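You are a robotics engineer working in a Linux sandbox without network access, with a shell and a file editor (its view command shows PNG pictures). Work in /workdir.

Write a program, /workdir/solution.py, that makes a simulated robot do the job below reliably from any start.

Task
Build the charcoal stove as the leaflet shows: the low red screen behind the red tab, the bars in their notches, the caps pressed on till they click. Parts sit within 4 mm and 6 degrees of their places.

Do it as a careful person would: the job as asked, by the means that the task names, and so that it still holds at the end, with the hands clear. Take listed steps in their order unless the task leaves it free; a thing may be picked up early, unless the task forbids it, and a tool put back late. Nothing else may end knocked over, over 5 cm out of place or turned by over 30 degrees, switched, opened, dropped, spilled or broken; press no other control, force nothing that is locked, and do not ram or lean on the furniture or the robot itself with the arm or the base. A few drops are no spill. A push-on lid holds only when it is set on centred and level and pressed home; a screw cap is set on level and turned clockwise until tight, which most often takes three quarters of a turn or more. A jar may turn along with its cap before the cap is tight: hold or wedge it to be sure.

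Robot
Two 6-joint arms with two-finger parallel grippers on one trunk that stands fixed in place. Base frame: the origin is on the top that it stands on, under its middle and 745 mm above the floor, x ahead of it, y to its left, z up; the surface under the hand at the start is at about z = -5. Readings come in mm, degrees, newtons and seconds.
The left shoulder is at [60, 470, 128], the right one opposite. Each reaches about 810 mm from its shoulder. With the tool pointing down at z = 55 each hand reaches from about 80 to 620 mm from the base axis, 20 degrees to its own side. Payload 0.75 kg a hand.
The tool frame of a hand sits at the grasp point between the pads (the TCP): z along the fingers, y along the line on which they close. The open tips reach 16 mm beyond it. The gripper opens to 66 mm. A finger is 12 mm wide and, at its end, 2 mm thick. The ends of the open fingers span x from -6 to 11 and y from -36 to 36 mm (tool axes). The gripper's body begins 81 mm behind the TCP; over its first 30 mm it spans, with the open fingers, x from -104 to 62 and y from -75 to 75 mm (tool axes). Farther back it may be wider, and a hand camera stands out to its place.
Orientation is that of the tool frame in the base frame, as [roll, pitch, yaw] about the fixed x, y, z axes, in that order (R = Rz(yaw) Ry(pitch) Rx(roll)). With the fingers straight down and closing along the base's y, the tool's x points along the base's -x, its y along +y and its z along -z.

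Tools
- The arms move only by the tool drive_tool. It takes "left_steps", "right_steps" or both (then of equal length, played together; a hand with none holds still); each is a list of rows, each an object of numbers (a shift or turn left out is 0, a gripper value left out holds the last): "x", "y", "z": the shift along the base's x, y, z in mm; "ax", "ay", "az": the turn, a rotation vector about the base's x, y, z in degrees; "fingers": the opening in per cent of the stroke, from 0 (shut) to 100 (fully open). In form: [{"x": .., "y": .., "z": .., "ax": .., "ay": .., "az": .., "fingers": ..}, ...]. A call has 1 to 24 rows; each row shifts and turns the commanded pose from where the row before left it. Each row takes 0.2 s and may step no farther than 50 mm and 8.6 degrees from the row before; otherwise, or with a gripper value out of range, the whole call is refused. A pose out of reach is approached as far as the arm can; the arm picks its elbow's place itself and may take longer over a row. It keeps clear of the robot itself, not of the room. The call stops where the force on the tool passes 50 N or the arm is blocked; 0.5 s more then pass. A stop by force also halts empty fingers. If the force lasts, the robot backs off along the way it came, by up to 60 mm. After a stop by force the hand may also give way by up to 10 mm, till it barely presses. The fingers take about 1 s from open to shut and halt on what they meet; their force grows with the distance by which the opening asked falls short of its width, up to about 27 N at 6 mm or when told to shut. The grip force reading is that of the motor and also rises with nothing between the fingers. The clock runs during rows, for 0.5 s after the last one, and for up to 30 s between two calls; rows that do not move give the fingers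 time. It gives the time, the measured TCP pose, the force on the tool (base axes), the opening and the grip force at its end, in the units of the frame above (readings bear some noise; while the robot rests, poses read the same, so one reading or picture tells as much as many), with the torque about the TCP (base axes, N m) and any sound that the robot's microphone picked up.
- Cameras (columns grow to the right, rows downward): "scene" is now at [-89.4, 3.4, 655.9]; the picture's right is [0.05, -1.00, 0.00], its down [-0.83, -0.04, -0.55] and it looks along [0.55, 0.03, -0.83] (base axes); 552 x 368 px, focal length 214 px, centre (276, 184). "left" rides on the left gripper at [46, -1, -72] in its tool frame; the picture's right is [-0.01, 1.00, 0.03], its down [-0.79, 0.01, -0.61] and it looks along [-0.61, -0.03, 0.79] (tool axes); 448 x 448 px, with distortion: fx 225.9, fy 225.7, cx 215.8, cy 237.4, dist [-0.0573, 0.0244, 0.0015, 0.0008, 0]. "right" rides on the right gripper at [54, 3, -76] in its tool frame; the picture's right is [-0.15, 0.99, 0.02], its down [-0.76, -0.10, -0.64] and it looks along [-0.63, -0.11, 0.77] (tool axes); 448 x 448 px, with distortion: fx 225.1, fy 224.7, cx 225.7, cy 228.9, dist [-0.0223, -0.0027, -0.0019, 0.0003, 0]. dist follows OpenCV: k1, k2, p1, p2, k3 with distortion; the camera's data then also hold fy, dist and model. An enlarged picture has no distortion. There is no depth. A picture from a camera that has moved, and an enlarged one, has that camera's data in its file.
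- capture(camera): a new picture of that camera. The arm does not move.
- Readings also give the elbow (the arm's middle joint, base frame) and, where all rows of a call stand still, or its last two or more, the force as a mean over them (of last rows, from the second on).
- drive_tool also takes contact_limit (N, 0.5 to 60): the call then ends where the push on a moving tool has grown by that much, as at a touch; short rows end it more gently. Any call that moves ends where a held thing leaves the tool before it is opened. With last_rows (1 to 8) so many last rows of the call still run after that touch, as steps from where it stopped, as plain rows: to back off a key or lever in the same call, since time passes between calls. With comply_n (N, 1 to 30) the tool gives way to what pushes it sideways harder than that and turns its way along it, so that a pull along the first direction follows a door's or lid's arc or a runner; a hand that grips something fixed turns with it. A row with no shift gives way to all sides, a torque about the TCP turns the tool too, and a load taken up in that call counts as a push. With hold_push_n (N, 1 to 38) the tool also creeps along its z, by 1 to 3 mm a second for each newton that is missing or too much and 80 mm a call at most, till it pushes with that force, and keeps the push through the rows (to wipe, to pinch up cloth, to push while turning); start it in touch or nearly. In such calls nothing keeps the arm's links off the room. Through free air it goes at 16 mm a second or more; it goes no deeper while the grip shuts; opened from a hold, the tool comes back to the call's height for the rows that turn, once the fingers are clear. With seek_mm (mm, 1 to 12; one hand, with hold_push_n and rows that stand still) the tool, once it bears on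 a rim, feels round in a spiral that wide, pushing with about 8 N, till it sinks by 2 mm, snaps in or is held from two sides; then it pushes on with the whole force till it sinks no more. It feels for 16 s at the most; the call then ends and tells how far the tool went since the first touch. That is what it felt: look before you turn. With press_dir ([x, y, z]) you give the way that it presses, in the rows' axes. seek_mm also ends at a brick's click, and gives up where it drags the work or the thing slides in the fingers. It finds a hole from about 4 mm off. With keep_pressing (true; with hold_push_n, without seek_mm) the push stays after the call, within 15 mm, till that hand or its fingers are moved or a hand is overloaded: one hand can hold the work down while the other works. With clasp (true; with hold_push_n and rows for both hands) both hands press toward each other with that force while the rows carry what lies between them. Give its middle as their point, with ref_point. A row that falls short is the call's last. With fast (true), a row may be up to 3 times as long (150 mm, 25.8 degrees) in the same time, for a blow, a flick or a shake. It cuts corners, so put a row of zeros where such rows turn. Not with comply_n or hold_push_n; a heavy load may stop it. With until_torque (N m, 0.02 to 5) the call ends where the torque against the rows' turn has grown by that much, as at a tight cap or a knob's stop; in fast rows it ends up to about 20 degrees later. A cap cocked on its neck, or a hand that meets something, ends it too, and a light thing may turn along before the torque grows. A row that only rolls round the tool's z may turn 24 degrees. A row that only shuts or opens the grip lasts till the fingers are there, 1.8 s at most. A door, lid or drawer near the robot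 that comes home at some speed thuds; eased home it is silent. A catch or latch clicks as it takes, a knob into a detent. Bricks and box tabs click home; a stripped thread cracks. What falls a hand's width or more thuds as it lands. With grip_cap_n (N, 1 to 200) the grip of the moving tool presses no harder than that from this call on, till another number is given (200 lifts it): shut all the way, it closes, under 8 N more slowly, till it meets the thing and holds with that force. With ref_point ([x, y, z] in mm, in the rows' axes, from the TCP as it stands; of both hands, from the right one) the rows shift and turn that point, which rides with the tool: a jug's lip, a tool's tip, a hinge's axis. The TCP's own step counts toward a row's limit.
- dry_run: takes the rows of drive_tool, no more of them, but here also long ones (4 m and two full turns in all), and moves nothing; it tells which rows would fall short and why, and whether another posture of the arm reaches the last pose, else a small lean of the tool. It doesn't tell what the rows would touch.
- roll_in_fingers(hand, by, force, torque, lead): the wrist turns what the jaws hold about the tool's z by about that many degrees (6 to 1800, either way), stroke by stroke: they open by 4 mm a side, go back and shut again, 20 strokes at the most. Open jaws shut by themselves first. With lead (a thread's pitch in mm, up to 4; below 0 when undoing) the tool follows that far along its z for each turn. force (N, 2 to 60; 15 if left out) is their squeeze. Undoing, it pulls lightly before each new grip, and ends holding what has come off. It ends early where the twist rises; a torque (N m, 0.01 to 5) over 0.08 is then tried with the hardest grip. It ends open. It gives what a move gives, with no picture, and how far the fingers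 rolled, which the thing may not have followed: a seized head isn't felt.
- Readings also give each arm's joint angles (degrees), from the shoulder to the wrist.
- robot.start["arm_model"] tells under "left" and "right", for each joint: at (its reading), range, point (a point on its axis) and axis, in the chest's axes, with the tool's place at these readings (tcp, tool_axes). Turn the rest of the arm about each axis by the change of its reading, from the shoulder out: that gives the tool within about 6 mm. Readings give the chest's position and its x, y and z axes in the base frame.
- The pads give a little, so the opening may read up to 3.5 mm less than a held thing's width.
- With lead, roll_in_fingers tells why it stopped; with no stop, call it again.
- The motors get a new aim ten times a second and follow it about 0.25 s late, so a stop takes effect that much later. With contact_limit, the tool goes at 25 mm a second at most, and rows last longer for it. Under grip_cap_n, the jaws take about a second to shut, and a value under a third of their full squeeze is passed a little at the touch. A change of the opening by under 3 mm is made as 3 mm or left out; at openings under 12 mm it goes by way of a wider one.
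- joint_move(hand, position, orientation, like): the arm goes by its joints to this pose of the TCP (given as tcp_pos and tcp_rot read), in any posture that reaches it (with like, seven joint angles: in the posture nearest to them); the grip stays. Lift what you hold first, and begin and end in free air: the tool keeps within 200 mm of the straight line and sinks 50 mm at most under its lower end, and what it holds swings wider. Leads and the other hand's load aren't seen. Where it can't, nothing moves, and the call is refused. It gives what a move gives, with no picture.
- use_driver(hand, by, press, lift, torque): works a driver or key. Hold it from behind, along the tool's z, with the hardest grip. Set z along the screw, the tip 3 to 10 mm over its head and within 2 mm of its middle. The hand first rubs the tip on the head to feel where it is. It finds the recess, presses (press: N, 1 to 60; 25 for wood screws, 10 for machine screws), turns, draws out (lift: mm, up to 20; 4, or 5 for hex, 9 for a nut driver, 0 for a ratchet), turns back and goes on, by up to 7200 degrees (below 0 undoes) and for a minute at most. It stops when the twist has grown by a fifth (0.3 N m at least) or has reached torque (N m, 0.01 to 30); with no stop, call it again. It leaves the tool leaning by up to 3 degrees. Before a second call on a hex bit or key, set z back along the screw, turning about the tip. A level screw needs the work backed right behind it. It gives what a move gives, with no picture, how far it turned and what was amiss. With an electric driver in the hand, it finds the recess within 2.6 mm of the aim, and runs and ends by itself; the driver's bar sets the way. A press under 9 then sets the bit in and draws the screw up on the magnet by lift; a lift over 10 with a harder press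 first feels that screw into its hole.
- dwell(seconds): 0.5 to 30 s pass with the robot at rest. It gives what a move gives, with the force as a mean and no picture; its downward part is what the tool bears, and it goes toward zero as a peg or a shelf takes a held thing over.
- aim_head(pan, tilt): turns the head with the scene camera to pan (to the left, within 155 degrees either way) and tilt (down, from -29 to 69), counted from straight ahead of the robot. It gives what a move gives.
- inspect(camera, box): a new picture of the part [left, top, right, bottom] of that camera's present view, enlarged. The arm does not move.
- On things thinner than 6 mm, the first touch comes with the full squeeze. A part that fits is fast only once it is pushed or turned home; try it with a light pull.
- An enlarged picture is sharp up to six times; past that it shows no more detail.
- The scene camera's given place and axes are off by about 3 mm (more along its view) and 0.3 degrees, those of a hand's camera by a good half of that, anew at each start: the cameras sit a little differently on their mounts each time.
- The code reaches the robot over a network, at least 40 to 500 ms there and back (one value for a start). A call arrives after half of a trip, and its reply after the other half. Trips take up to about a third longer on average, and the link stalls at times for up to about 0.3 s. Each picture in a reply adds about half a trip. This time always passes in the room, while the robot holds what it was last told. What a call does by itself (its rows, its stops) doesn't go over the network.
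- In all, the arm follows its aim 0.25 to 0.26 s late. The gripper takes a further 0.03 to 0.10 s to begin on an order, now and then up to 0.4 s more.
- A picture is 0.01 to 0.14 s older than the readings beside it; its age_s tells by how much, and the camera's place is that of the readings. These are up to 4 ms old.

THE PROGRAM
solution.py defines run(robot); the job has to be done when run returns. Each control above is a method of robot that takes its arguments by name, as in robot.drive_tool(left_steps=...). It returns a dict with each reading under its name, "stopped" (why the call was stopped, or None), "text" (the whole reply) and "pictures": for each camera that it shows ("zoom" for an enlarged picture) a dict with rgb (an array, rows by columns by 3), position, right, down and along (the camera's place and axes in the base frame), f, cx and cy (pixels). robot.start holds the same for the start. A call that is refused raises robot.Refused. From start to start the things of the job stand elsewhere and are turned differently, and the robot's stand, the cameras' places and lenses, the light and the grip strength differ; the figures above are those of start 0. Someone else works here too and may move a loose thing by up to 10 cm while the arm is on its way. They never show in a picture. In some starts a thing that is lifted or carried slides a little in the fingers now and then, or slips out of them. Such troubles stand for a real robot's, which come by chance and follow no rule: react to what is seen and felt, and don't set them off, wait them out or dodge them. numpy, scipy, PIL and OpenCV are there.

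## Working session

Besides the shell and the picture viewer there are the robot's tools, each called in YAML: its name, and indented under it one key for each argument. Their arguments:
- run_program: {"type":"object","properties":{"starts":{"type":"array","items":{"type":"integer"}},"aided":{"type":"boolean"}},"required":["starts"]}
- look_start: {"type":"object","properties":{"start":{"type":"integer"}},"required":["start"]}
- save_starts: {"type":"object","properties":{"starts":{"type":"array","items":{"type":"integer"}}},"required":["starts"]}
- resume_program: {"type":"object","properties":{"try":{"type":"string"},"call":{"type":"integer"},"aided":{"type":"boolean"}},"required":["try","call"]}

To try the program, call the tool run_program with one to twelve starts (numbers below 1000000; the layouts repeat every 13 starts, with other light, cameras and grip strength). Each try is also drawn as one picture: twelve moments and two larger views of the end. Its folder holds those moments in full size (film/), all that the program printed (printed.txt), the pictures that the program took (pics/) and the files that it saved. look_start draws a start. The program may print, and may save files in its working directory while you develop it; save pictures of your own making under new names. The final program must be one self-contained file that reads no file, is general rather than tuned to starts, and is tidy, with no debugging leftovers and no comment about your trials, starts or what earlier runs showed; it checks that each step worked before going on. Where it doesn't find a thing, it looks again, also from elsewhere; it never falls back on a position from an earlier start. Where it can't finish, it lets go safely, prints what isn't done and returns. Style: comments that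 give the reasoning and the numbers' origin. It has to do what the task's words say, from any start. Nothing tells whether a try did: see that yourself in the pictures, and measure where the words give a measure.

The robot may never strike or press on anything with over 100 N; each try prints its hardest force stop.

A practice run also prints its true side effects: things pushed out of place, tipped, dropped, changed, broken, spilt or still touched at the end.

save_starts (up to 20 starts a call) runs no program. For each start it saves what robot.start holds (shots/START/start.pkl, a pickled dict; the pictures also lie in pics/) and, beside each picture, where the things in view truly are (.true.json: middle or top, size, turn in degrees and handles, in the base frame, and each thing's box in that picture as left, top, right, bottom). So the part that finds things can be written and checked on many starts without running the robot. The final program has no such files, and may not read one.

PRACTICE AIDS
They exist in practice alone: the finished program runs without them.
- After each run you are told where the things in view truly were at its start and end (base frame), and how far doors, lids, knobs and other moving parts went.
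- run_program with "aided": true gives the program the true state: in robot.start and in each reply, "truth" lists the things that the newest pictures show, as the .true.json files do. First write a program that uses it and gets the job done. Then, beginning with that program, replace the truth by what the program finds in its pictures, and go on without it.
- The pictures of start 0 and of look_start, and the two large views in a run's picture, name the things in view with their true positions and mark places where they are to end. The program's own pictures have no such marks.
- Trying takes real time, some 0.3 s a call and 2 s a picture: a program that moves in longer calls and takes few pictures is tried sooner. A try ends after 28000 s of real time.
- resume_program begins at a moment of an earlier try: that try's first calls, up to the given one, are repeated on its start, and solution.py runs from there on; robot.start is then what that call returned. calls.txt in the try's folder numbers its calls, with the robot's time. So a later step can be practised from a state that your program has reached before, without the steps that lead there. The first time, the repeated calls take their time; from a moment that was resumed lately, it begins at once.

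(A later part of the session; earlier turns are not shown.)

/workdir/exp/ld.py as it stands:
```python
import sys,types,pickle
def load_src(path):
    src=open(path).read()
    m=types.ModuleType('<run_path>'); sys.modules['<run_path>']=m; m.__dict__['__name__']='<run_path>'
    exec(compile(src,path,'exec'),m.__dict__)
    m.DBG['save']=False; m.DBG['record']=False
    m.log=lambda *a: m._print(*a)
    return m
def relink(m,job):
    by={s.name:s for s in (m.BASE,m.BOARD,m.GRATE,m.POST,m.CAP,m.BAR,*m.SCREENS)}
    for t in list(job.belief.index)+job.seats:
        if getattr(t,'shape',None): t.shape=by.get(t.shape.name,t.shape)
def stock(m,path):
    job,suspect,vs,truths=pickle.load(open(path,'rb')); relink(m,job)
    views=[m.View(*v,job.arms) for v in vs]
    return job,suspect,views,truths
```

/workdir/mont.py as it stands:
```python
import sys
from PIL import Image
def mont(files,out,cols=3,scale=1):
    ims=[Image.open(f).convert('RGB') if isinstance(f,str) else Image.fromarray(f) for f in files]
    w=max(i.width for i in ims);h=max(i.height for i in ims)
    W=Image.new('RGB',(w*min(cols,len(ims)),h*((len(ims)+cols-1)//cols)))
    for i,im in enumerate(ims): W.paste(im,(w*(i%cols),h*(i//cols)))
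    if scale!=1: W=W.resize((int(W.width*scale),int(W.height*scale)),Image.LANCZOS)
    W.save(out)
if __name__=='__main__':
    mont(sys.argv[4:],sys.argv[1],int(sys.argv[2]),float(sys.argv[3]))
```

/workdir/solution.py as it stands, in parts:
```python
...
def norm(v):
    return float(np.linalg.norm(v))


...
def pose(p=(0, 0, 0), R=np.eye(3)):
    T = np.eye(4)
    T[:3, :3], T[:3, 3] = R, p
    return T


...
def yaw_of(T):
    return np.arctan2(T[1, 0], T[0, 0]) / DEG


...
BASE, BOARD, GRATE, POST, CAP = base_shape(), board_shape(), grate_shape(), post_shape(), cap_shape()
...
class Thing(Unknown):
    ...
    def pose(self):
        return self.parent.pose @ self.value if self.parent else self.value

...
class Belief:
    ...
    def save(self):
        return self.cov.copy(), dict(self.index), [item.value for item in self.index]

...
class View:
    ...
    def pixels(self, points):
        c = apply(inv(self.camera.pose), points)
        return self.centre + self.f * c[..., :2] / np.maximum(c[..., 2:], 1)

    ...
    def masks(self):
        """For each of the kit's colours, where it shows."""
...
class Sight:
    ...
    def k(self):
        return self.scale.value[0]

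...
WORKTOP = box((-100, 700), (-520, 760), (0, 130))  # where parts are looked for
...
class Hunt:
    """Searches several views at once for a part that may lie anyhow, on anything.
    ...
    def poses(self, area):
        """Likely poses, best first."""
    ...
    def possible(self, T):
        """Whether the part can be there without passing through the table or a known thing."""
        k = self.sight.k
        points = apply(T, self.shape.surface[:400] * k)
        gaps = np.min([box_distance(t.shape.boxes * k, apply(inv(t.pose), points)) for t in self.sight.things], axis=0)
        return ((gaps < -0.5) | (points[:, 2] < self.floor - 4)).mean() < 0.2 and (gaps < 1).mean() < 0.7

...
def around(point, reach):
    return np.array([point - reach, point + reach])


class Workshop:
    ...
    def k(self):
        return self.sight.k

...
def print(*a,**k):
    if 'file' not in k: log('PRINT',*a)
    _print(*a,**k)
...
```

run_program:
  starts: [26,27,28,29,30,31,32,33,34,35,36,37]
  aided: true

```text
start 26: the program ran to its end; ended at 1219 s after 786 calls; force stops 0; side effects: none; picture: runs/025_start26/film.png
truly, at the start (base frame, mm): coal grate middle [310.0, 311.0, 15.0], turned 82.0 degrees; coal grate middle [321.0, 451.0, 15.0], turned 56.0 degrees; low screen middle [478.0, 376.0, 34.0], turned 86.0 degrees; notched screen middle [516.0, 374.0, 57.0], turned -94.0 degrees; notched screen middle [600.0, 367.0, 57.0], turned -94.0 degrees; tall screen middle [558.0, 370.0, 57.0], turned -94.0 degrees; grooved post middle [388.0, -165.0, 72.0], turned 81.0 degrees; grooved post middle [377.0, -229.0, 72.0], turned 81.0 degrees; grooved post middle [367.0, -293.0, 72.0], turned 81.0 degrees; grooved post middle [357.0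, -357.0, 72.0], turned -6.0 degrees; pot bar middle [127.0, -221.0, 20.0], turned 81.0 degrees; pot bar middle [170.0, -224.0, 20.0], turned 76.0 degrees; pot bar middle [225.0, -231.0, 20.0], turned 80.0 degrees; post cap middle [313.0, -172.0, 14.0], turned -133.0 degrees; post cap middle [295.0, -235.0, 14.0], turned -114.0 degrees; post cap middle [297.0, -282.0, 14.0], turned 138.0 degrees
truly, at the end (base frame, mm): coal grate middle [349.0, 40.0, 34.0], turned 88.0 degrees; coal grate middle [352.0, 127.0, 34.0], turned 88.0 degrees; low screen middle [248.0, 88.0, 63.0], turned 88.0 degrees; notched screen middle [348.0, -21.0, 87.0], turned -2.0 degrees; notched screen middle [355.0, 188.0, 87.0], turned 178.0 degrees; tall screen middle [457.0, 80.0, 87.0], turned -92.0 degrees; grooved post middle [460.0, 185.0, 81.0], turned 178.0 degrees; grooved post middle [244.0, -17.0, 81.0], turned 88.0 degrees; grooved post middle [251.0, 192.0, 81.0], turned 88.0 degrees; grooved post middle [452.0, -24.0, 81.0], turned 88.0 degrees; pot bar middle [403.0, 81.0, 132.0], turned -92.0 degrees; pot bar middle [351.0, 84.0, 132.0], turned -92.0 degrees; pot bar middle [299.0, 85.0, 132.0], turned -92.0 degrees; post cap middle [460.0, 185.0, 147.0], turned 134.0 degrees; post cap middle [452.0, -24.0, 147.0], turned 150.0 degrees; post cap middle [251.0, 192.0, 147.0], turned 24.0 degrees
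The stove is built.

start 27: the program ran to its end; ended at 1239 s after 787 calls; force stops 0; side effects: none; picture: runs/025_start27/film.png
truly, at the start (base frame, mm): coal grate middle [151.0, 332.0, 13.0], turned 96.0 degrees; coal grate middle [280.0, 465.0, 13.0], turned -96.0 degrees; low screen middle [433.0, 465.0, 31.0], turned 73.0 degrees; notched screen middle [547.0, 431.0, 54.0], turned -107.0 degrees; notched screen middle [508.0, 442.0, 54.0], turned -107.0 degrees; tall screen middle [469.0, 454.0, 54.0], turned -107.0 degrees; grooved post middle [377.0, -118.0, 69.0], turned 86.0 degrees; grooved post middle [373.0, -181.0, 69.0], turned 85.0 degrees; grooved post middle [369.0, -244.0, 69.0], turned 86.0 degrees; grooved post middle [365.0, -307.0, 69.0], turned 86.0 degrees; pot bar middle [130.0, -197.0, 18.0], turned 86.0 degrees; pot bar middle [176.0, -200.0, 18.0], turned 96.0 degrees; pot bar middle [235.0, -197.0, 18.0], turned 90.0 degrees; post cap middle [268.0, -139.0, 12.0], turned 48.0 degrees; post cap middle [299.0, -194.0, 12.0], turned 38.0 degrees; post cap middle [277.0, -243.0, 12.0], turned 47.0 degrees
truly, at the end (base frame, mm): coal grate middle [353.0, 142.0, 31.0], turned 93.0 degrees; coal grate middle [356.0, 56.0, 31.0], turned -87.0 degrees; low screen middle [254.0, 94.0, 60.0], turned -87.0 degrees; notched screen middle [350.0, 201.0, 83.0], turned -177.0 degrees; notched screen middle [361.0, -2.0, 83.0], turned 3.0 degrees; tall screen middle [457.0, 105.0, 83.0], turned -87.0 degrees; grooved post middle [461.0, 3.0, 77.0], turned 93.0 degrees; grooved post middle [451.0, 206.0, 77.0], turned 93.0 degrees; grooved post middle [259.0, -8.0, 77.0], turned 93.0 degrees; grooved post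 middle [248.0, 195.0, 77.0], turned -177.0 degrees; pot bar middle [405.0, 102.0, 127.0], turned 93.0 degrees; pot bar middle [355.0, 99.0, 127.0], turned 93.0 degrees; pot bar middle [304.0, 97.0, 127.0], turned -87.0 degrees; post cap middle [461.0, 3.0, 141.0], turned 110.0 degrees; post cap middle [259.0, -8.0, 141.0], turned 61.0 degrees; post cap middle [248.0, 195.0, 141.0], turned -110.0 degrees
Not done: back tall screen

start 28: the program ran to its end; ended at 1465 s after 894 calls; force stops 0; side effects: none; picture: runs/025_start28/film.png
truly, at the start (base frame, mm): coal grate middle [275.0, 460.0, 15.0], turned 91.0 degrees; coal grate middle [221.0, 632.0, 15.0], turned -77.0 degrees; low screen middle [427.0, 553.0, 34.0], turned 112.0 degrees; notched screen middle [464.0, 567.0, 58.0], turned -68.0 degrees; notched screen middle [503.0, 583.0, 58.0], turned -68.0 degrees; tall screen middle [542.0, 599.0, 58.0], turned -68.0 degrees; grooved post middle [505.0, 47.0, 73.0], turned 178.0 degrees; grooved post middle [505.0, -19.0, 73.0], turned -84.0 degrees; grooved post middle [505.0, -84.0, 73.0], turned 90.0 degrees; grooved post middle [506.0, -150.0, 73.0], turned 90.0 degrees; pot bar middle [253.0, -36.0, 20.0], turned 90.0 degrees; pot bar middle [296.0, -42.0, 20.0], turned 99.0 degrees; pot bar middle [364.0, -27.0, 20.0], turned 96.0 degrees; post cap middle [435.0, 34.0, 14.0], turned -47.0 degrees; post cap middle [440.0, -31.0, 14.0], turned 167.0 degrees; post cap middle [409.0, -87.0, 14.0], turned 130.0 degrees
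truly, at the end (base frame, mm): coal grate middle [365.0, 292.0, 34.0], turned 91.0 degrees; coal grate middle [367.0, 204.0, 34.0], turned -89.0 degrees; low screen middle [259.0, 246.0, 64.0], turned 91.0 degrees; notched screen middle [363.0, 353.0, 88.0], turned -179.0 degrees; notched screen middle [365.0, 142.0, 88.0], turned 1.0 degrees; tall screen middle [470.0, 250.0, 88.0], turned -89.0 degrees; grooved post middle [472.0, 143.0, 82.0], turned 90.0 degrees; grooved post middle [258.0, 140.0, 82.0], turned 1.0 degrees; grooved post middle [257.0, 351.0, 82.0], turned -179.0 degrees; grooved post middle [469.0, 355.0, 82.0], turned 91.0 degrees; pot bar middle [416.0, 248.0, 134.0], turned 90.0 degrees; pot bar middle [364.0, 247.0, 134.0], turned 90.0 degrees; pot bar middle [311.0, 246.0, 134.0], turned 91.0 degrees; post cap middle [469.0, 355.0, 149.0], turned -65.0 degrees; post cap middle [472.0, 143.0, 149.0], turned -172.0 degrees; post cap middle [409.0, -87.0, 14.0], turned 130.0 degrees
Setback: the grate is not where it was
Trying again: the post does not go in
Setback: the fingers do not get round the cap
Setback: the fingers do not get round the cap
Setback: the fingers do not get round the cap
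Setback: no cap is within reach
Setback: no cap is within reach
Setback: no cap is within reach
Setback: no cap is within reach
Not done: front right cap

start 29: the program ran to its end; ended at 1590 s after 1030 calls; force stops 0; side effects: stove cap was dropped, not set down; picture: runs/025_start29/film.png
truly, at the start (base frame, mm): coal grate middle [278.0, 310.0, 14.0], turned 100.0 degrees; coal grate middle [253.0, 511.0, 14.0], turned -13.0 degrees; low screen middle [447.0, 458.0, 32.0], turned 90.0 degrees; notched screen middle [567.0, 457.0, 55.0], turned -90.0 degrees; notched screen middle [485.0, 458.0, 55.0], turned -90.0 degrees; tall screen middle [526.0, 457.0, 55.0], turned -90.0 degrees; grooved post middle [482.0, -81.0, 70.0], turned -173.0 degrees; grooved post middle [488.0, -144.0, 70.0], turned -85.0 degrees; grooved post middle [494.0, -207.0, 70.0], turned 0.0 degrees; grooved post middle [500.0, -270.0, 70.0], turned 96.0 degrees; pot bar middle [248.0, -173.0, 19.0], turned 102.0 degrees; pot bar middle [299.0, -205.0, 19.0], turned 103.0 degrees; pot bar middle [346.0, -180.0, 19.0], turned 92.0 degrees; post cap middle [413.0, -77.0, 13.0], turned -43.0 degrees; post cap middle [414.0, -144.0, 13.0], turned -141.0 degrees; post cap middle [417.0, -230.0, 13.0], turned -54.0 degrees
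truly, at the end (base frame, mm): coal grate middle [353.0, 154.0, 32.0], turned 92.0 degrees; coal grate middle [356.0, 68.0, 32.0], turned -88.0 degrees; low screen middle [252.0, 108.0, 61.0], turned 92.0 degrees; notched screen middle [352.0, 214.0, 84.0], turned -178.0 degrees; notched screen middle [356.0, 9.0, 84.0], turned 2.0 degrees; tall screen middle [458.0, 114.0, 84.0], turned -88.0 degrees; grooved post middle [255.0, 5.0, 78.0], turned -88.0 degrees; grooved post middle [250.0, 211.0, 78.0], turned -88.0 degrees; grooved post middle [460.0, 12.0, 78.0], turned -88.0 degrees; grooved post middle [454.0, 217.0, 78.0], turned -178.0 degrees; pot bar middle [405.0, 113.0, 129.0], turned 91.0 degrees; pot bar middle [354.0, 112.0, 129.0], turned 91.0 degrees; pot bar middle [303.0, 111.0, 129.0], turned 91.0 degrees; post cap middle [460.0, 12.0, 143.0], turned -80.0 degrees; post cap middle [332.0, -42.0, 7.0], turned 158.0 degrees; post cap middle [454.0, 217.0, 143.0], turned -44.0 degrees
Setback: stopped in row 4 (right hand): the held thing left the tool; the commanded pose is now the measured one
Setback: stopped in row 4 (right hand): the held thing left the tool; the commanded pose is now the measured one
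Setback: stopped in row 19 (right hand): the held thing left the tool; the commanded pose is now the measured one
Setback: stopped in row 10 (right hand): the held thing left the tool; the commanded pose is now the measured one
Setback: the fingers do not get round the cap
Setback: no cap is within reach
Setback: no cap is within reach
Setback: no cap is within reach
Setback: no cap is within reach
Not done: front right cap

start 30: the program ran to its end; ended at 1187 s after 716 calls; force stops 0; side effects: none; picture: runs/025_start30/film.png
truly, at the start (base frame, mm): coal grate middle [360.0, 498.0, 20.0], turned -177.0 degrees; coal grate middle [231.0, 622.0, 20.0], turned 100.0 degrees; low screen middle [474.0, 578.0, 39.0], turned 71.0 degrees; notched screen middle [511.0, 565.0, 63.0], turned -109.0 degrees; notched screen middle [592.0, 538.0, 63.0], turned -109.0 degrees; tall screen middle [552.0, 552.0, 63.0], turned -109.0 degrees; grooved post middle [461.0, 28.0, 78.0], turned 86.0 degrees; grooved post middle [457.0, -38.0, 78.0], turned -179.0 degrees; grooved post middle [453.0, -104.0, 78.0], turned 86.0 degrees; grooved post middle [449.0, -170.0, 78.0], turned 86.0 degrees; pot bar middle [201.0, -55.0, 25.0], turned 86.0 degrees; pot bar middle [251.0, -44.0, 25.0], turned -91.0 degrees; pot bar middle [289.0, -75.0, 25.0], turned 89.0 degrees; post cap middle [387.0, 9.0, 19.0], turned 31.0 degrees; post cap middle [352.0, -43.0, 19.0], turned -141.0 degrees; post cap middle [361.0, -118.0, 19.0], turned 79.0 degrees
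truly, at the end (base frame, mm): coal grate middle [368.0, 195.0, 39.0], turned 89.0 degrees; coal grate middle [369.0, 285.0, 39.0], turned 89.0 degrees; low screen middle [261.0, 241.0, 69.0], turned -91.0 degrees; notched screen middle [365.0, 134.0, 93.0], turned -1.0 degrees; notched screen middle [369.0, 348.0, 93.0], turned -1.0 degrees; tall screen middle [475.0, 240.0, 93.0], turned 89.0 degrees; grooved post middle [476.0, 346.0, 87.0], turned 89.0 degrees; grooved post middle [259.0, 135.0, 87.0], turned -91.0 degrees; grooved post middle [262.0, 349.0, 87.0], turned 91.0 degrees; grooved post middle [473.0, 132.0, 87.0], turned 89.0 degrees; pot bar middle [420.0, 241.0, 139.0], turned 89.0 degrees; pot bar middle [367.0, 242.0, 139.0], turned -91.0 degrees; pot bar middle [314.0, 242.0, 139.0], turned 89.0 degrees; post cap middle [476.0, 346.0, 154.0], turned 50.0 degrees; post cap middle [473.0, 132.0, 154.0], turned -121.0 degrees; post cap middle [262.0, 349.0, 154.0], turned -100.0 degrees
The stove is built.

start 31: the program ran to its end; ended at 5231 s after 3789 calls; force stops 0; side effects: none; picture: runs/025_start31/film.png
truly, at the start (base frame, mm): coal grate middle [67.0, 190.0, 18.0], turned -96.0 degrees; coal grate middle [179.0, 331.0, 18.0], turned 90.0 degrees; low screen middle [457.0, 431.0, 36.0], turned 89.0 degrees; notched screen middle [494.0, 430.0, 58.0], turned -91.0 degrees; notched screen middle [534.0, 429.0, 58.0], turned -91.0 degrees; tall screen middle [574.0, 428.0, 58.0], turned -91.0 degrees; grooved post middle [511.0, -82.0, 73.0], turned 102.0 degrees; grooved post middle [524.0, -142.0, 73.0], turned 102.0 degrees; grooved post middle [536.0, -203.0, 73.0], turned 102.0 degrees; grooved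 post middle [549.0, -264.0, 73.0], turned 102.0 degrees; pot bar middle [300.0, -196.0, 23.0], turned 106.0 degrees; pot bar middle [340.0, -196.0, 23.0], turned 101.0 degrees; pot bar middle [390.0, -208.0, 23.0], turned 97.0 degrees; post cap middle [434.0, -103.0, 17.0], turned 70.0 degrees; post cap middle [425.0, -140.0, 17.0], turned 102.0 degrees; post cap middle [442.0, -229.0, 17.0], turned 63.0 degrees
truly, at the end (base frame, mm): coal grate middle [376.0, 53.0, 36.0], turned -85.0 degrees; coal grate middle [368.0, 137.0, 36.0], turned 95.0 degrees; low screen middle [274.0, 85.0, 64.0], turned 95.0 degrees; notched screen middle [381.0, -4.0, 86.0], turned -175.0 degrees; notched screen middle [364.0, 195.0, 86.0], turned -174.0 degrees; tall screen middle [472.0, 104.0, 86.0], turned -85.0 degrees; grooved post middle [282.0, -13.0, 81.0], turned -175.0 degrees; grooved post middle [481.0, 5.0, 81.0], turned 95.0 degrees; grooved post middle [264.0, 186.0, 81.0], turned -175.0 degrees; grooved post middle [463.0, 204.0, 81.0], turned -175.0 degrees; pot bar middle [323.0, 91.0, 130.0], turned 95.0 degrees; pot bar middle [422.0, 101.0, 130.0], turned 95.0 degrees; pot bar middle [372.0, 96.0, 130.0], turned 95.0 degrees; post cap middle [481.0, 5.0, 144.0], turned 34.0 degrees; post cap middle [426.0, -140.0, 17.0], turned 102.0 degrees; post cap middle [463.0, 204.0, 144.0], turned -112.0 degrees
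Setback: stopped in row 8 (right hand): the held thing left the tool; the commanded pose is now the measured one
Trying again: the cap does not go in
Trying again: the cap does not go in
Trying again: the cap does not go in
Trying again: the cap does not go in
Trying again: the cap does not go in
Trying again: the cap does not go in
Trying again: the cap does not go in
Trying again: the cap does not go in
Setback: the front left cap does not get to its seat
Trying again: the cap does not go in
Trying again: the cap does not go in
Trying again: the cap does not go in
Trying again: the cap does not go in
Setback: stopped in row 5 (right hand): the held thing left the tool; the commanded pose is now the measured one
Trying again: the cap does not go in
Trying again: the cap does not go in
Trying again: the cap does not go in
Trying again: the cap does not go in
Trying again: the cap does not go in
Trying again: the cap does not go in
Trying again: the cap does not go in
Trying again: the cap does not go in
Trying again: the cap does not go in
Trying again: the cap does not go in
Trying again: the cap does not go in
Trying again: the cap does not go in
Setback: the front left cap does not get to its seat
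Trying again: the cap does not go in
Trying again: the cap does not go in
Trying again: the cap does not go in
Trying again: the cap does not go in
Trying again: the cap does not go in
Trying again: the cap does not go in
Trying again: the cap does not go in
Trying again: the cap does not go in
Trying again: the cap does not go in
Trying again: the cap does not go in
Trying again: the cap does not go in
Trying again: the cap does not go in
Setback: the front left cap does not get to its seat
Trying again: the cap does not go in
Trying again: the cap does not go in
Trying again: the cap does not go in
Trying again: the cap does not go in
Trying again: the cap does not go in
Trying again: the cap does not go in
Trying again: the cap does not go in
Trying again: the cap does not go in
Trying again: the cap does not go in
Trying again: the cap does not go in
Trying again: the cap does not go in
Trying again: the cap does not go in
Setback: the front left cap does not get to its seat
Not done: front left cap, front right cap

start 32: the program ran to its end; ended at 1268 s after 754 calls; force stops 0; side effects: none; picture: runs/025_start32/film.png
truly, at the start (base frame, mm): coal grate middle [320.0, 417.0, 12.0], turned -101.0 degrees; coal grate middle [333.0, 572.0, 12.0], turned 100.0 degrees; low screen middle [511.0, 494.0, 30.0], turned 79.0 degrees; notched screen middle [549.0, 487.0, 53.0], turned -101.0 degrees; notched screen middle [629.0, 471.0, 53.0], turned -101.0 degrees; tall screen middle [589.0, 479.0, 53.0], turned -101.0 degrees; grooved post middle [423.0, -47.0, 68.0], turned 82.0 degrees; grooved post middle [414.0, -110.0, 68.0], turned 82.0 degrees; grooved post middle [405.0, -173.0, 68.0], turned 82.0 degrees; grooved post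 middle [396.0, -236.0, 68.0], turned 82.0 degrees; pot bar middle [168.0, -106.0, 17.0], turned -98.0 degrees; pot bar middle [219.0, -93.0, 17.0], turned 79.0 degrees; pot bar middle [266.0, -104.0, 17.0], turned 84.0 degrees; post cap middle [348.0, -47.0, 10.0], turned -56.0 degrees; post cap middle [350.0, -96.0, 10.0], turned 152.0 degrees; post cap middle [333.0, -138.0, 10.0], turned 153.0 degrees
truly, at the end (base frame, mm): coal grate middle [385.0, 204.0, 30.0], turned -97.0 degrees; coal grate middle [374.0, 119.0, 30.0], turned 83.0 degrees; low screen middle [277.0, 174.0, 59.0], turned -97.0 degrees; notched screen middle [366.0, 59.0, 82.0], turned -7.0 degrees; notched screen middle [392.0, 263.0, 82.0], turned -7.0 degrees; tall screen middle [481.0, 149.0, 82.0], turned 83.0 degrees; grooved post middle [264.0, 73.0, 76.0], turned 83.0 degrees; grooved post middle [290.0, 276.0, 76.0], turned 172.0 degrees; grooved post middle [468.0, 47.0, 76.0], turned -7.0 degrees; grooved post middle [493.0, 250.0, 76.0], turned 173.0 degrees; pot bar middle [431.0, 154.0, 126.0], turned -97.0 degrees; pot bar middle [380.0, 162.0, 126.0], turned 83.0 degrees; pot bar middle [329.0, 168.0, 126.0], turned 83.0 degrees; post cap middle [468.0, 47.0, 141.0], turned -105.0 degrees; post cap middle [493.0, 250.0, 141.0], turned -95.0 degrees; post cap middle [290.0, 276.0, 141.0], turned -119.0 degrees
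The stove is built.

start 33: the program ran to its end; ended at 1469 s after 809 calls; force stops 0; side effects: none; picture: runs/025_start33/film.png
truly, at the start (base frame, mm): coal grate middle [13.0, 282.0, 10.0], turned -101.0 degrees; coal grate middle [229.0, 321.0, 10.0], turned -5.0 degrees; low screen middle [332.0, 487.0, 29.0], turned 72.0 degrees; notched screen middle [368.0, 475.0, 52.0], turned -108.0 degrees; notched screen middle [446.0, 449.0, 52.0], turned -108.0 degrees; tall screen middle [407.0, 462.0, 52.0], turned -108.0 degrees; grooved post middle [431.0, -114.0, 66.0], turned 5.0 degrees; grooved post middle [442.0, -176.0, 66.0], turned 100.0 degrees; grooved post middle [453.0, -239.0, 66.0], turned 105.0 degrees; grooved post middle [465.0, -301.0, 66.0], turned 100.0 degrees; pot bar middle [208.0, -251.0, 15.0], turned 100.0 degrees; pot bar middle [257.0, -254.0, 15.0], turned 100.0 degrees; pot bar middle [299.0, -235.0, 15.0], turned 100.0 degrees; post cap middle [363.0, -141.0, 9.0], turned 93.0 degrees; post cap middle [349.0, -196.0, 9.0], turned -152.0 degrees; post cap middle [353.0, -286.0, 9.0], turned -80.0 degrees
truly, at the end (base frame, mm): coal grate middle [306.0, 49.0, 29.0], turned 105.0 degrees; coal grate middle [282.0, 132.0, 29.0], turned 106.0 degrees; low screen middle [196.0, 64.0, 57.0], turned -74.0 degrees; notched screen middle [321.0, -8.0, 80.0], turned 15.0 degrees; notched screen middle [267.0, 190.0, 80.0], turned -165.0 degrees; tall screen middle [392.0, 118.0, 80.0], turned -75.0 degrees; grooved post middle [222.0, -35.0, 75.0], turned 105.0 degrees; grooved post middle [420.0, 19.0, 75.0], turned 105.0 degrees; grooved post middle [365.0, 217.0, 75.0], turned 15.0 degrees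; grooved post middle [168.0, 162.0, 75.0], turned 16.0 degrees; pot bar middle [343.0, 105.0, 125.0], turned -75.0 degrees; pot bar middle [293.0, 91.0, 125.0], turned -74.0 degrees; pot bar middle [245.0, 78.0, 125.0], turned -75.0 degrees; post cap middle [365.0, 217.0, 139.0], turned -13.0 degrees; post cap middle [420.0, 19.0, 139.0], turned -37.0 degrees; post cap middle [168.0, 162.0, 139.0], turned 33.0 degrees
Setback: stopped in row 1 (right hand): the held thing left the tool; the commanded pose is now the measured one
The stove is built.

start 34: the program ran to its end; ended at 1560 s after 962 calls; force stops 0; side effects: none; picture: runs/025_start34/film.png
truly, at the start (base frame, mm): coal grate middle [310.0, 285.0, 18.0], turned -86.0 degrees; coal grate middle [279.0, 465.0, 18.0], turned -21.0 degrees; low screen middle [463.0, 395.0, 37.0], turned 106.0 degrees; notched screen middle [500.0, 406.0, 60.0], turned -74.0 degrees; notched screen middle [579.0, 429.0, 60.0], turned -74.0 degrees; tall screen middle [540.0, 418.0, 60.0], turned -74.0 degrees; grooved post middle [442.0, -118.0, 75.0], turned 92.0 degrees; grooved post middle [444.0, -182.0, 75.0], turned 92.0 degrees; grooved post middle [446.0, -246.0, 75.0], turned 176.0 degrees; grooved post middle [447.0, -310.0, 75.0], turned 96.0 degrees; pot bar middle [194.0, -244.0, 23.0], turned 96.0 degrees; pot bar middle [240.0, -230.0, 23.0], turned 97.0 degrees; pot bar middle [287.0, -234.0, 23.0], turned 97.0 degrees; post cap middle [380.0, -121.0, 17.0], turned 145.0 degrees; post cap middle [357.0, -160.0, 17.0], turned 103.0 degrees; post cap middle [358.0, -223.0, 17.0], turned 19.0 degrees
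truly, at the end (base frame, mm): coal grate middle [362.0, 55.0, 37.0], turned -89.0 degrees; coal grate middle [359.0, 143.0, 37.0], turned -88.0 degrees; low screen middle [258.0, 96.0, 66.0], turned 92.0 degrees; notched screen middle [364.0, -5.0, 89.0], turned -178.0 degrees; notched screen middle [359.0, 202.0, 89.0], turned -178.0 degrees; tall screen middle [466.0, 102.0, 89.0], turned -88.0 degrees; grooved post middle [261.0, -8.0, 83.0], turned -178.0 degrees; grooved post middle [255.0, 199.0, 83.0], turned -178.0 degrees; grooved post middle [462.0, 205.0, 83.0], turned -178.0 degrees; grooved post middle [468.0, -2.0, 83.0], turned 1.0 degrees; pot bar middle [413.0, 102.0, 134.0], turned 92.0 degrees; pot bar middle [310.0, 98.0, 134.0], turned 91.0 degrees; pot bar middle [361.0, 99.0, 134.0], turned 91.0 degrees; post cap middle [261.0, -8.0, 149.0], turned -175.0 degrees; post cap middle [468.0, -2.0, 149.0], turned 4.0 degrees; post cap middle [255.0, 199.0, 149.0], turned 41.0 degrees
Setback: the cap is not where it was
The stove is built.

start 35: the program ran to its end; ended at 1425 s after 752 calls; force stops 0; side effects: none; picture: runs/025_start35/film.png
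truly, at the start (base frame, mm): coal grate middle [336.0, 225.0, 11.0], turned -99.0 degrees; coal grate middle [317.0, 418.0, 11.0], turned 5.0 degrees; low screen middle [468.0, 354.0, 29.0], turned 78.0 degrees; notched screen middle [506.0, 347.0, 52.0], turned -102.0 degrees; notched screen middle [586.0, 330.0, 52.0], turned -102.0 degrees; tall screen middle [546.0, 338.0, 52.0], turned -102.0 degrees; grooved post middle [462.0, -197.0, 67.0], turned 86.0 degrees; grooved post middle [458.0, -260.0, 67.0], turned 2.0 degrees; grooved post middle [455.0, -324.0, 67.0], turned 90.0 degrees; grooved post middle [452.0, -387.0, 67.0], turned 87.0 degrees; pot bar middle [224.0, -281.0, 16.0], turned 88.0 degrees; pot bar middle [275.0, -280.0, 16.0], turned 95.0 degrees; pot bar middle [311.0, -292.0, 16.0], turned 99.0 degrees; post cap middle [381.0, -198.0, 10.0], turned 176.0 degrees; post cap middle [394.0, -249.0, 10.0], turned -133.0 degrees; post cap middle [370.0, -313.0, 10.0], turned 174.0 degrees
truly, at the end (base frame, mm): coal grate middle [371.0, 65.0, 29.0], turned -90.0 degrees; coal grate middle [369.0, -21.0, 29.0], turned 89.0 degrees; low screen middle [267.0, 23.0, 58.0], turned 89.0 degrees; notched screen middle [368.0, -80.0, 81.0], turned 180.0 degrees; notched screen middle [370.0, 125.0, 81.0], turned 0.0 degrees; tall screen middle [472.0, 22.0, 81.0], turned -90.0 degrees; grooved post middle [266.0, -79.0, 76.0], turned 89.0 degrees; grooved post middle [473.0, 123.0, 76.0], turned 179.0 degrees; grooved post middle [268.0, 125.0, 76.0], turned 179.0 degrees; grooved post middle [470.0, -81.0, 76.0], turned 89.0 degrees; pot bar middle [420.0, 22.0, 126.0], turned -91.0 degrees; pot bar middle [369.0, 23.0, 126.0], turned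 -91.0 degrees; pot bar middle [318.0, 24.0, 126.0], turned 89.0 degrees; post cap middle [470.0, -81.0, 140.0], turned -165.0 degrees; post cap middle [473.0, 123.0, 140.0], turned -33.0 degrees; post cap middle [268.0, 125.0, 140.0], turned 14.0 degrees
The stove is built.

start 36: the program ran to its end; ended at 1806 s after 945 calls; force stops 0; side effects: none; picture: runs/025_start36/film.png
truly, at the start (base frame, mm): coal grate middle [252.0, 383.0, 18.0], turned -116.0 degrees; coal grate middle [268.0, 533.0, 18.0], turned 165.0 degrees; low screen middle [442.0, 507.0, 35.0], turned -101.0 degrees; notched screen middle [553.0, 495.0, 56.0], turned -101.0 degrees; notched screen middle [515.0, 502.0, 56.0], turned -101.0 degrees; tall screen middle [478.0, 509.0, 56.0], turned -101.0 degrees; grooved post middle [470.0, -46.0, 70.0], turned 93.0 degrees; grooved post middle [473.0, -105.0, 70.0], turned -87.0 degrees; grooved post middle [476.0, -164.0, 70.0], turned 93.0 degrees; grooved post middle [480.0, -223.0, 70.0], turned 93.0 degrees; pot bar middle [253.0, -156.0, 22.0], turned 93.0 degrees; pot bar middle [290.0, -145.0, 22.0], turned 93.0 degrees; pot bar middle [337.0, -156.0, 22.0], turned 100.0 degrees; post cap middle [426.0, -66.0, 17.0], turned -54.0 degrees; post cap middle [386.0, -116.0, 17.0], turned -148.0 degrees; post cap middle [395.0, -185.0, 17.0], turned 138.0 degrees
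truly, at the end (base frame, mm): coal grate middle [371.0, 215.0, 35.0], turned -90.0 degrees; coal grate middle [372.0, 136.0, 35.0], turned 90.0 degrees; low screen middle [276.0, 176.0, 62.0], turned 90.0 degrees; notched screen middle [371.0, 80.0, 83.0], turned -180.0 degrees; notched screen middle [372.0, 271.0, 83.0], turned 0.0 degrees; tall screen middle [468.0, 177.0, 83.0], turned 90.0 degrees; grooved post middle [275.0, 80.0, 78.0], turned -180.0 degrees; grooved post middle [276.0, 271.0, 78.0], turned 0.0 degrees; grooved post middle [467.0, 80.0, 78.0], turned -90.0 degrees; grooved post middle [467.0, 272.0, 78.0], turned -180.0 degrees; pot bar middle [419.0, 176.0, 125.0], turned 90.0 degrees; pot bar middle [372.0, 177.0, 125.0], turned 90.0 degrees; pot bar middle [323.0, 176.0, 125.0], turned 90.0 degrees; post cap middle [275.0, 80.0, 138.0], turned -13.0 degrees; post cap middle [467.0, 272.0, 138.0], turned -72.0 degrees; post cap middle [276.0, 271.0, 138.0], turned -141.0 degrees
Setback: the cap is not where it was
Setback: stopped in row 6 (right hand): the held thing left the tool; the commanded pose is now the measured one
The stove is built.

start 37: the program ran to its end; ended at 1375 s after 771 calls; force stops 0; side effects: none; picture: runs/025_start37/film.png
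truly, at the start (base frame, mm): coal grate middle [108.0, 200.0, 13.0], turned 1.0 degrees; coal grate middle [280.0, 338.0, 13.0], turned 111.0 degrees; low screen middle [472.0, 376.0, 32.0], turned 101.0 degrees; notched screen middle [510.0, 384.0, 55.0], turned -79.0 degrees; notched screen middle [550.0, 392.0, 55.0], turned -79.0 degrees; tall screen middle [591.0, 400.0, 55.0], turned -79.0 degrees; grooved post middle [448.0, -118.0, 70.0], turned 98.0 degrees; grooved post middle [456.0, -182.0, 70.0], turned 9.0 degrees; grooved post middle [465.0, -245.0, 70.0], turned -175.0 degrees; grooved post middle [474.0, -309.0, 70.0], turned 98.0 degrees; pot bar middle [231.0, -238.0, 19.0], turned 100.0 degrees; pot bar middle [260.0, -227.0, 19.0], turned 99.0 degrees; pot bar middle [318.0, -237.0, 19.0], turned 112.0 degrees; post cap middle [378.0, -119.0, 12.0], turned -128.0 degrees; post cap middle [360.0, -211.0, 12.0], turned 26.0 degrees; post cap middle [376.0, -255.0, 12.0], turned -51.0 degrees
truly, at the end (base frame, mm): coal grate middle [340.0, 128.0, 32.0], turned 91.0 degrees; coal grate middle [340.0, 43.0, 32.0], turned 91.0 degrees; low screen middle [237.0, 85.0, 61.0], turned 90.0 degrees; notched screen middle [339.0, 190.0, 84.0], turned 1.0 degrees; notched screen middle [340.0, -18.0, 84.0], turned 1.0 degrees; tall screen middle [444.0, 87.0, 84.0], turned -89.0 degrees; grooved post middle [237.0, -18.0, 79.0], turned -180.0 degrees; grooved post middle [235.0, 188.0, 79.0], turned -89.0 degrees; grooved post middle [442.0, 190.0, 79.0], turned 0.0 degrees; grooved post middle [444.0, -17.0, 79.0], turned 91.0 degrees; pot bar middle [288.0, 86.0, 129.0], turned -90.0 degrees; pot bar middle [340.0, 85.0, 129.0], turned 90.0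 degrees; pot bar middle [391.0, 86.0, 129.0], turned 90.0 degrees; post cap middle [444.0, -17.0, 144.0], turned 133.0 degrees; post cap middle [235.0, 188.0, 144.0], turned -73.0 degrees; post cap middle [237.0, -18.0, 144.0], turned -30.0 degrees
The stove is built.
```

```bash
cd /workdir && sort -k2 -n /tmp/mem.log | tail -3; awk '{print $3}' /tmp/mem.log | sort -n | uniq -c; cd runs/025_start28; grep -n -B12 -m1 "do not get round" log.txt | cut -c1-220; grep -n "plan\|hunted" log.txt | tail -12 | cut -c1-200
```

```text
06:18:43 2555 13
06:15:06 2565 13
06:17:02 2629 13
      5 1
     82 2
      8 3
      8 4
     39 5
     12 6
     30 7
     10 8
      4 9
      2 10
     34 11
      1 12
    265 13
545-[599] fit#154 bar scene+left+right q=0.94 zz=2.1
546-[599] placed 0.94 [1.6 0.1 0.5 0.1 -0. -0.1] False est-true [-2.5 1.9 -0.8] yaw 0.3 tilt 1.5/0
547-[599] plan back left cap -> way station right [333. -460. 12.] 0 [0 0 8] 0 0.0
548-[601] mv l n=19 [-48.5 109.1 198.1] err [0.8 -2.5 -0.5] [-0.3 -0.3 0.6] F [0. -2. -4.] w 26.5
549-[603] mv r n=16 [61.8 -89.8 -308.] err [0.2 -1.7 -0.8] [0.2 0. -0.6] F [1. -0. 4.] w 65.5
550-[604] fit#155 cap right q=0.72 zz=2.5
551-[604] seen [2.8 -0.3 -0.2 -0.6 -0.1 0.5] est-true [-78.3 -375.1 5.7] yaw 37.5 tilt 10.7/0
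552-[606] mv r n=3 [3.1 -2.8 -15.9] err [0.3 -0.5 -0.2] [-0.1 -0.2 -0.] F [-1. 1. 3.] w 43.7
553-[607] mv r n=3 [3.4 0.1 -19.4] err [5.6 0.7 10.] [0. -1.9 0.2] F [-12. 0. 32.] w 43.7
554-[608] mv r n=4 [-5.6 -0.7 -10.] err [5.2 0.7 9.8] [0.1 -1.9 0.2] F [-12. 1. 35.] w 43.7
555-[609] mv r n=4 [-5.2 -0.7 -9.8] err [5.7 0.6 9.7] [0.1 -2. 0.] F [-12. 1. 36.] w 43.7
556-[611] mv r n=4 [-8.4 0.4 36.8] err [-2. 0.1 -4.3] [-0.1 0.8 0.1] F [1. 2. -6.] w 43.7
557:[611] PRINT Setback: the fingers do not get round the cap
503:[551] plan middle bar -> middle bar left [294. -41. 14.] 2 [0. 0. 7.1] -22 0.84
525:[575] plan front bar -> front bar left [362. -26. 14.] 2 [0. 0. 7.1] -22 1.55
547:[599] plan back left cap -> way station right [333. -460. 12.] 0 [0 0 8] 0 0.0
589:[637] hunted cap [340.4 -458.6 11.6] [-0.2 0. 1.] est-true [-70.3 -371.3 5.3] yaw -10.3 tilt 13.0/0
590:[637] plan back left cap -> way station right [340. -459. 12.] 0 [0 0 8] -12 0.31
632:[673] hunted cap [343.2 -455.2 13.] [-0.2 0.1 1.] est-true [-67.3 -367.7 6.7] yaw 34.0 tilt 11.6/0
633:[673] plan back left cap -> way station right [343. -455. 13.] 0 [0 0 8] 0 0.51
674:[707] hunted cap [347.9 -455.9 26.6] [0.1 -0.1 -1.] est-true [-60.3 -370.1 4.9] yaw -5.1 tilt 169.5/0
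675:[707] plan back left cap -> back left cap left [432. 35. 5.] 2 [0 0 8] -22 2.59
707:[740] plan back right cap -> back right cap left [437. -29. 4.] 4 [0 0 8] -30 3.61
740:[774] plan front left cap -> way station right [410. -150. 5.] 2 [0 0 8] -12 0.73
761:[799] plan front left cap -> front left cap left [151. -1. -5.] 0 [0 0 8] 0 0.0
```

```bash
cd /workdir/runs/025_start28; ls dbg | grep stock | head -30; grep -n "stock cap\|candidate" log.txt | head -40 | cut -c1-160; cd /workdir; python3 mont.py /tmp/a.png 1 1.0 runs/025_start28/dbg/155.jpg
```

```text
stock120_left.jpg
stock120_right.jpg
stock120_scene.jpg
stock634_left.jpg
stock634_right.jpg
stock634_scene.jpg
stock670_left.jpg
stock670_right.jpg
stock670_scene.jpg
stock704_left.jpg
stock704_right.jpg
stock704_scene.jpg
stock854_left.jpg
stock854_right.jpg
stock854_scene.jpg
stock874_left.jpg
stock874_right.jpg
stock874_scene.jpg
stock894_left.jpg
stock894_right.jpg
stock894_scene.jpg
stock89_left.jpg
stock89_right.jpg
stock89_scene.jpg
60:[89] stock cap [431.8 35.4 5.6] 238 0.94 0.0 est-true [-3.2 1.4 -0.5] yaw -43.0 tilt 0.0/0
61:[89] stock cap [437. -29.3 5.6] 238 0.93 0.0 est-true [-3. 1.7 -0.5] yaw 13.0 tilt 0.0/0
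62:[89] stock cap [409.9 -150.5 5.7] 247 0.91 0.0 est-true [0.9 -63.5 -0.4] yaw -40.0 tilt 0.0/0
72:[89] candidate cap [331.5 -459.4 19.7] [0.2 -0. -1.] 427 0.81
73:[89] candidate cap [331.4 -459.8 19.7] [-0.2 -0.1 1.] 433 0.76
74:[89] candidate cap [311.6 -374.4 16.1] [0.1 0.1 -1.] 385 0.79
75:[89] candidate cap [296.8 -293.1 14.] [0.4 -0.1 -0.9] 396 0.64
76:[89] candidate cap [312. -373.6 22.1] [0. 0.3 1.] 418 0.63
77:[89] candidate cap [331.8 -460.2 14.] [0.4 -0.7 -0.6] 444 0.62
78:[89] candidate cap [312.6 -374.6 26.2] [0.6 0.2 -0.8] 404 0.67
79:[89] candidate cap [308.9 -373.9 28.3] [0.1 -0.3 0.9] 387 0.69
81:[92] candidate cap [331.3 -459.4 19.3] [-0.2 -0. 1.] 1018 0.68
83:[92] candidate cap [331.3 -459.4 19.1] [0.2 0. -1.] 1017 0.68
96:[120] stock cap [431.8 35.4 5.6] 237 0.94 0.0 est-true [-3.2 1.4 -0.4] yaw -43.0 tilt 0.0/0
97:[120] stock cap [437. -29.3 5.6] 238 0.91 0.0 est-true [-3. 1.7 -0.4] yaw 13.0 tilt 0.0/0
98:[120] stock cap [409.9 -150.5 5.7] 247 0.87 0.0 est-true [0.9 -63.5 -0.4] yaw -40.0 tilt 0.0/0
107:[120] stock cap [333.1 -459.5 12.6] 430 0.71 0.79 est-true [-77.5 -372.4 6.4] yaw 37.0 tilt 11.4/0
108:[120] candidate grate [258.9 594.6 20.2] [-0. 0. 1.] 4264 0.78
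109:[120] candidate grate [275.7 598.5 20.4] [0. 0. 1.] 4308 0.66
110:[120] candidate grate [258.5 590.6 23.5] [0. -0. 1.] 4543 0.6
112:[123] candidate grate [258.7 594.1 20.9] [-0. 0. 1.] 8023 0.81
114:[123] candidate grate [258.7 594. -0.1] [0. -0. -1.] 8519 0.72
564:[634] stock cap [431.8 35.4 5.2] 204 0.93 0.0 est-true [-3.2 1.4 -0.8] yaw -43.0 tilt 0.0/0
565:[634] stock cap [437. -29.3 5.2] 238 0.91 0.0 est-true [-3. 1.7 -0.8] yaw 13.0 tilt 0.0/0
566:[634] stock cap [409.9 -150.5 5.3] 247 0.87 0.0 est-true [0.9 -63.5 -0.8] yaw -40.0 tilt 0.0/0
576:[634] candidate cap [339.6 -459.4 17.6] [-0.2 0. 1.] 421 0.77
577:[634] candidate cap [339.6 -459.4 17.5] [-0.2 0. 1.] 421 0.77
578:[634] candidate cap [338.6 -460. 16.8] [-0. -0.2 -1.] 435 0.71
579:[634] candidate cap [339.6 -459.6 17.] [-0.1 0.1 1.] 421 0.78
580:[634] candidate cap [338.7 -463.8 12.1] [0.1 0.5 0.9] 448 0.64
581:[634] candidate cap [318.1 -375.2 17.] [0.7 -0.3 0.6] 365 0.53
582:[634] candidate cap [318.9 -374.5 22.5] [0.6 0.2 -0.8] 406 0.64
583:[634] candidate cap [304.6 -295. 12.2] [0.5 -0.4 -0.8] 383 0.69
584:[634] candidate cap [339.2 -461.2 13.6] [0. -0.9 -0.4] 418 0.51
585:[634] candidate cap [317. -374.9 18.8] [0.5 -0.5 -0.7] 406 0.66
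587:[637] candidate cap [338.9 -458.4 18.3] [-0.2 0. 1.] 996 0.69
606:[670] stock cap [431.8 35.4 5.2] 207 0.91 0.0 est-true [-3.2 1.4 -0.8] yaw -43.0 tilt 0.0/0
607:[670] stock cap [437. -29.3 5.2] 239 0.84 0.0 est-true [-3. 1.7 -0.8] yaw 13.0 tilt 0.0/0
608:[670] stock cap [409.9 -150.5 5.3] 248 0.87 0.0 est-true [0.9 -63.5 -0.8] yaw -40.0 tilt 0.0/0
618:[670] candidate cap [342.5 -455.7 18.] [-0.2 0. 1.] 419 0.79
```

View /tmp/a.png

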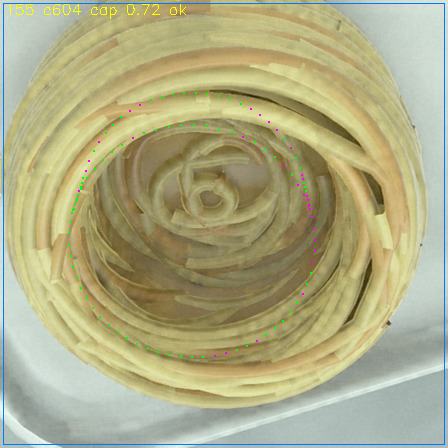

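```bash
cd /workdir; cat > exp/crop_stock.py <<'EOF'
# usage: crop_stock.py stock.pkl x y z [half_mm]
from ld import *
import cv2,numpy as np
from PIL import Image
m=load_src('/workdir/solution.py')
job,suspect,views,truths=stock(m,sys.argv[1]); p=np.array([float(v) for v in sys.argv[2:5]]); h=float(sys.argv[5]) if len(sys.argv)>5 else 100
ims=[]
for v in views:
    c=v.pixels(p[None])[0]; r=h*v.f/m.norm(p-v.camera.pose[:3,3])
    s=250/r; M=np.array([[s,0,250-s*c[0]],[0,s,250-s*c[1]]])
    ims.append(cv2.warpAffine(v.rgb,M,(500,500),flags=cv2.INTER_CUBIC))
Image.fromarray(np.hstack(ims)).save('/tmp/a.png')
EOF
cd exp; python3 crop_stock.py ../runs/025_start28/stock89.pkl 409 -87 14 150
```

```text
(no output)
```

View /tmp/a.png

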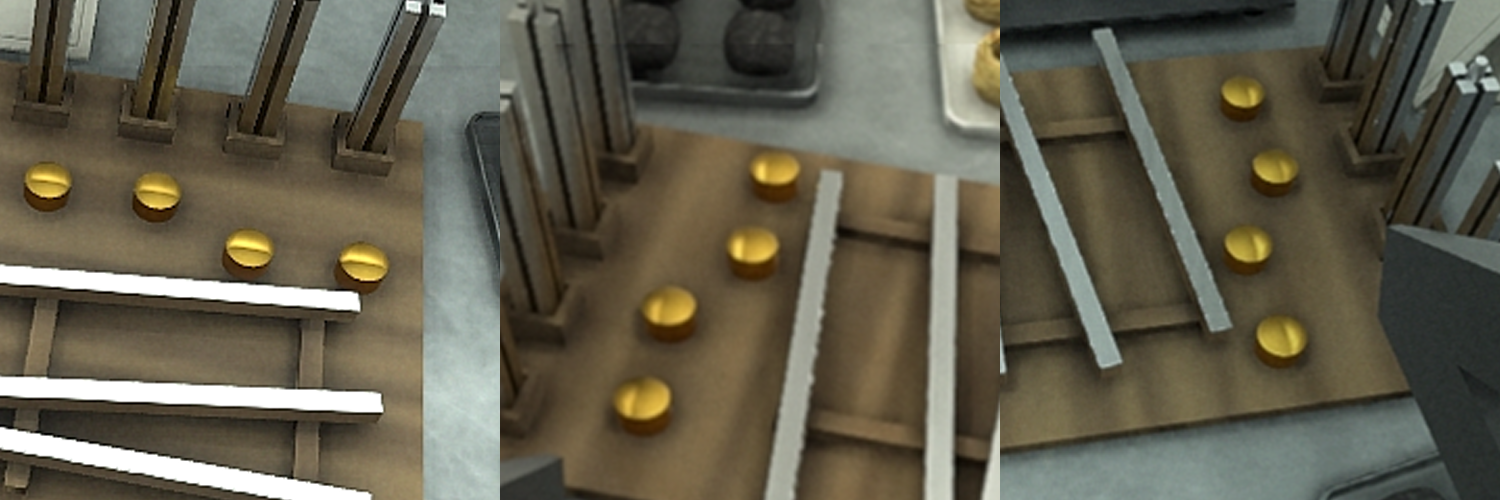

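```bash
cd /workdir/exp; cat > d1.py <<'EOF'
from ld import *
import cv2,numpy as np
from PIL import Image
m=load_src('/workdir/solution.py'); globals().update({k:v for k,v in m.__dict__.items() if not k.startswith('__')}); print=m._print
job,suspect,views,truths=stock(m,'../runs/025_start28/stock89.pkl')
for t in job.sight.things: print(t.shape.name,t.pose[:3,3],round(yaw_of(t.pose)),getattr(t,'quality',None))
p=np.array([407,-85,14.])
ims=[]
h=Hunt(job.sight,views,job.table,CAP,{})
for v,(depth,dist,worth) in zip(views,h.maps):
    c=v.pixels(p[None])[0]; r=150*v.f/m.norm(p-v.camera.pose[:3,3])
    s=250/r; M=np.array([[s,0,250-s*c[0]],[0,s,250-s*c[1]]])
    im=v.rgb.copy(); im[v.masks['gold']]=(0,0,255); im[(dist==0).any(0)]=(0,255,0)
    ims.append(cv2.warpAffine(im,M,(500,500),flags=cv2.INTER_NEAREST))
Image.fromarray(np.hstack(ims)).save('/tmp/a.png')
P=h.poses(WORKTOP)
for s,T in zip(h.scores,P): print(round(s,2),T[:3,3],T[:3,2])
P=h.poses(around(p,50))
for s,T in zip(h.scores,P): print(round(s,2),T[:3,3],T[:3,2],h.possible(T))
EOF
OMP_NUM_THREADS=1 python3 d1.py
```

```text
base [361.7 248.5  13.8] 1 0.8091650591016326
leaflet [562.2 223.9  -4.6] 2 0.8477218552013946
board [501.1 -49.8  -3.8] 1 0.7538899545224094
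post [501.3  48.5   6.2] 0 None
post [502.1 -17.4   6.2] 3 None
post [502.6 -82.5   6.3] 0 None
post [ 503.1 -148.9    6.3] -5 None
cap [431.8  35.4   5.6] 0 1.0000000000000002
cap [437.  -29.3   5.6] 0 0.9999999999999998
cap [ 409.9 -150.5    5.7] 0 0.8854242108106869
bar [294.  -40.9  14. ] 99 0.9946317682057937
bar [250.8 -35.8  14.1] 90 0.9844299131286566
bar [362.5 -26.2  14. ] 96 0.9686755423419053
low screen [423.  554.4   7.8] 112 0.9527385357253481
notched screen [460.8 569.4   7.8] 112 0.9231114025976348
notched screen [499.5 585.    7.8] 112 0.9583344725789174
tall screen [538.4 600.5   7.7] 112 0.9794543482883312
grate [270.7 461.2  -5.1] -179 0.8971321546976129
grate [215.7 632.1  -5.3] 13 0.856340696862423
1.78 [ 310.6 -374.8   25.3] [ 0.  -0.1 -1. ]
1.77 [ 311.  -374.6   22.2] [-0.1  0.1 -1. ]
1.75 [ 320.9 -379.    14.9] [-0.7  0.2  0.7]
1.74 [ 311.6 -373.6    8.7] [-0.  -0.1  1. ]
1.74 [ 330.7 -459.2   29.4] [ 0.1  0.1 -1. ]
1.72 [ 295.6 -291.3   18.6] [ 0.4 -0.2 -0.9]
1.71 [ 313.2 -375.5   23.9] [ 0.5 -0.5 -0.7]
1.7 [ 314.2 -374.    19. ] [ 0.6 -0.8 -0.1]
1.66 [408.4 -86.5   7.4] [-0.1  0.1  1. ] True
1.64 [407.5 -85.4  20.9] [ 0.1  0.  -1. ] True
1.56 [405.1 -83.3  10.7] [ 0.3 -0.5  0.8] True
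1.55 [412.9 -86.2  20.9] [-0.7  0.1 -0.7] True
1.52 [402.2 -85.   15.7] [ 0.9 -0.2 -0.3] True
1.52 [406.7 -90.8  11.5] [0.  0.9 0.4] True
1.52 [407.3 -89.   11.8] [0.  0.7 0.8] True
1.52 [414.9 -82.8  16.5] [-0.9 -0.5 -0.2] True
```

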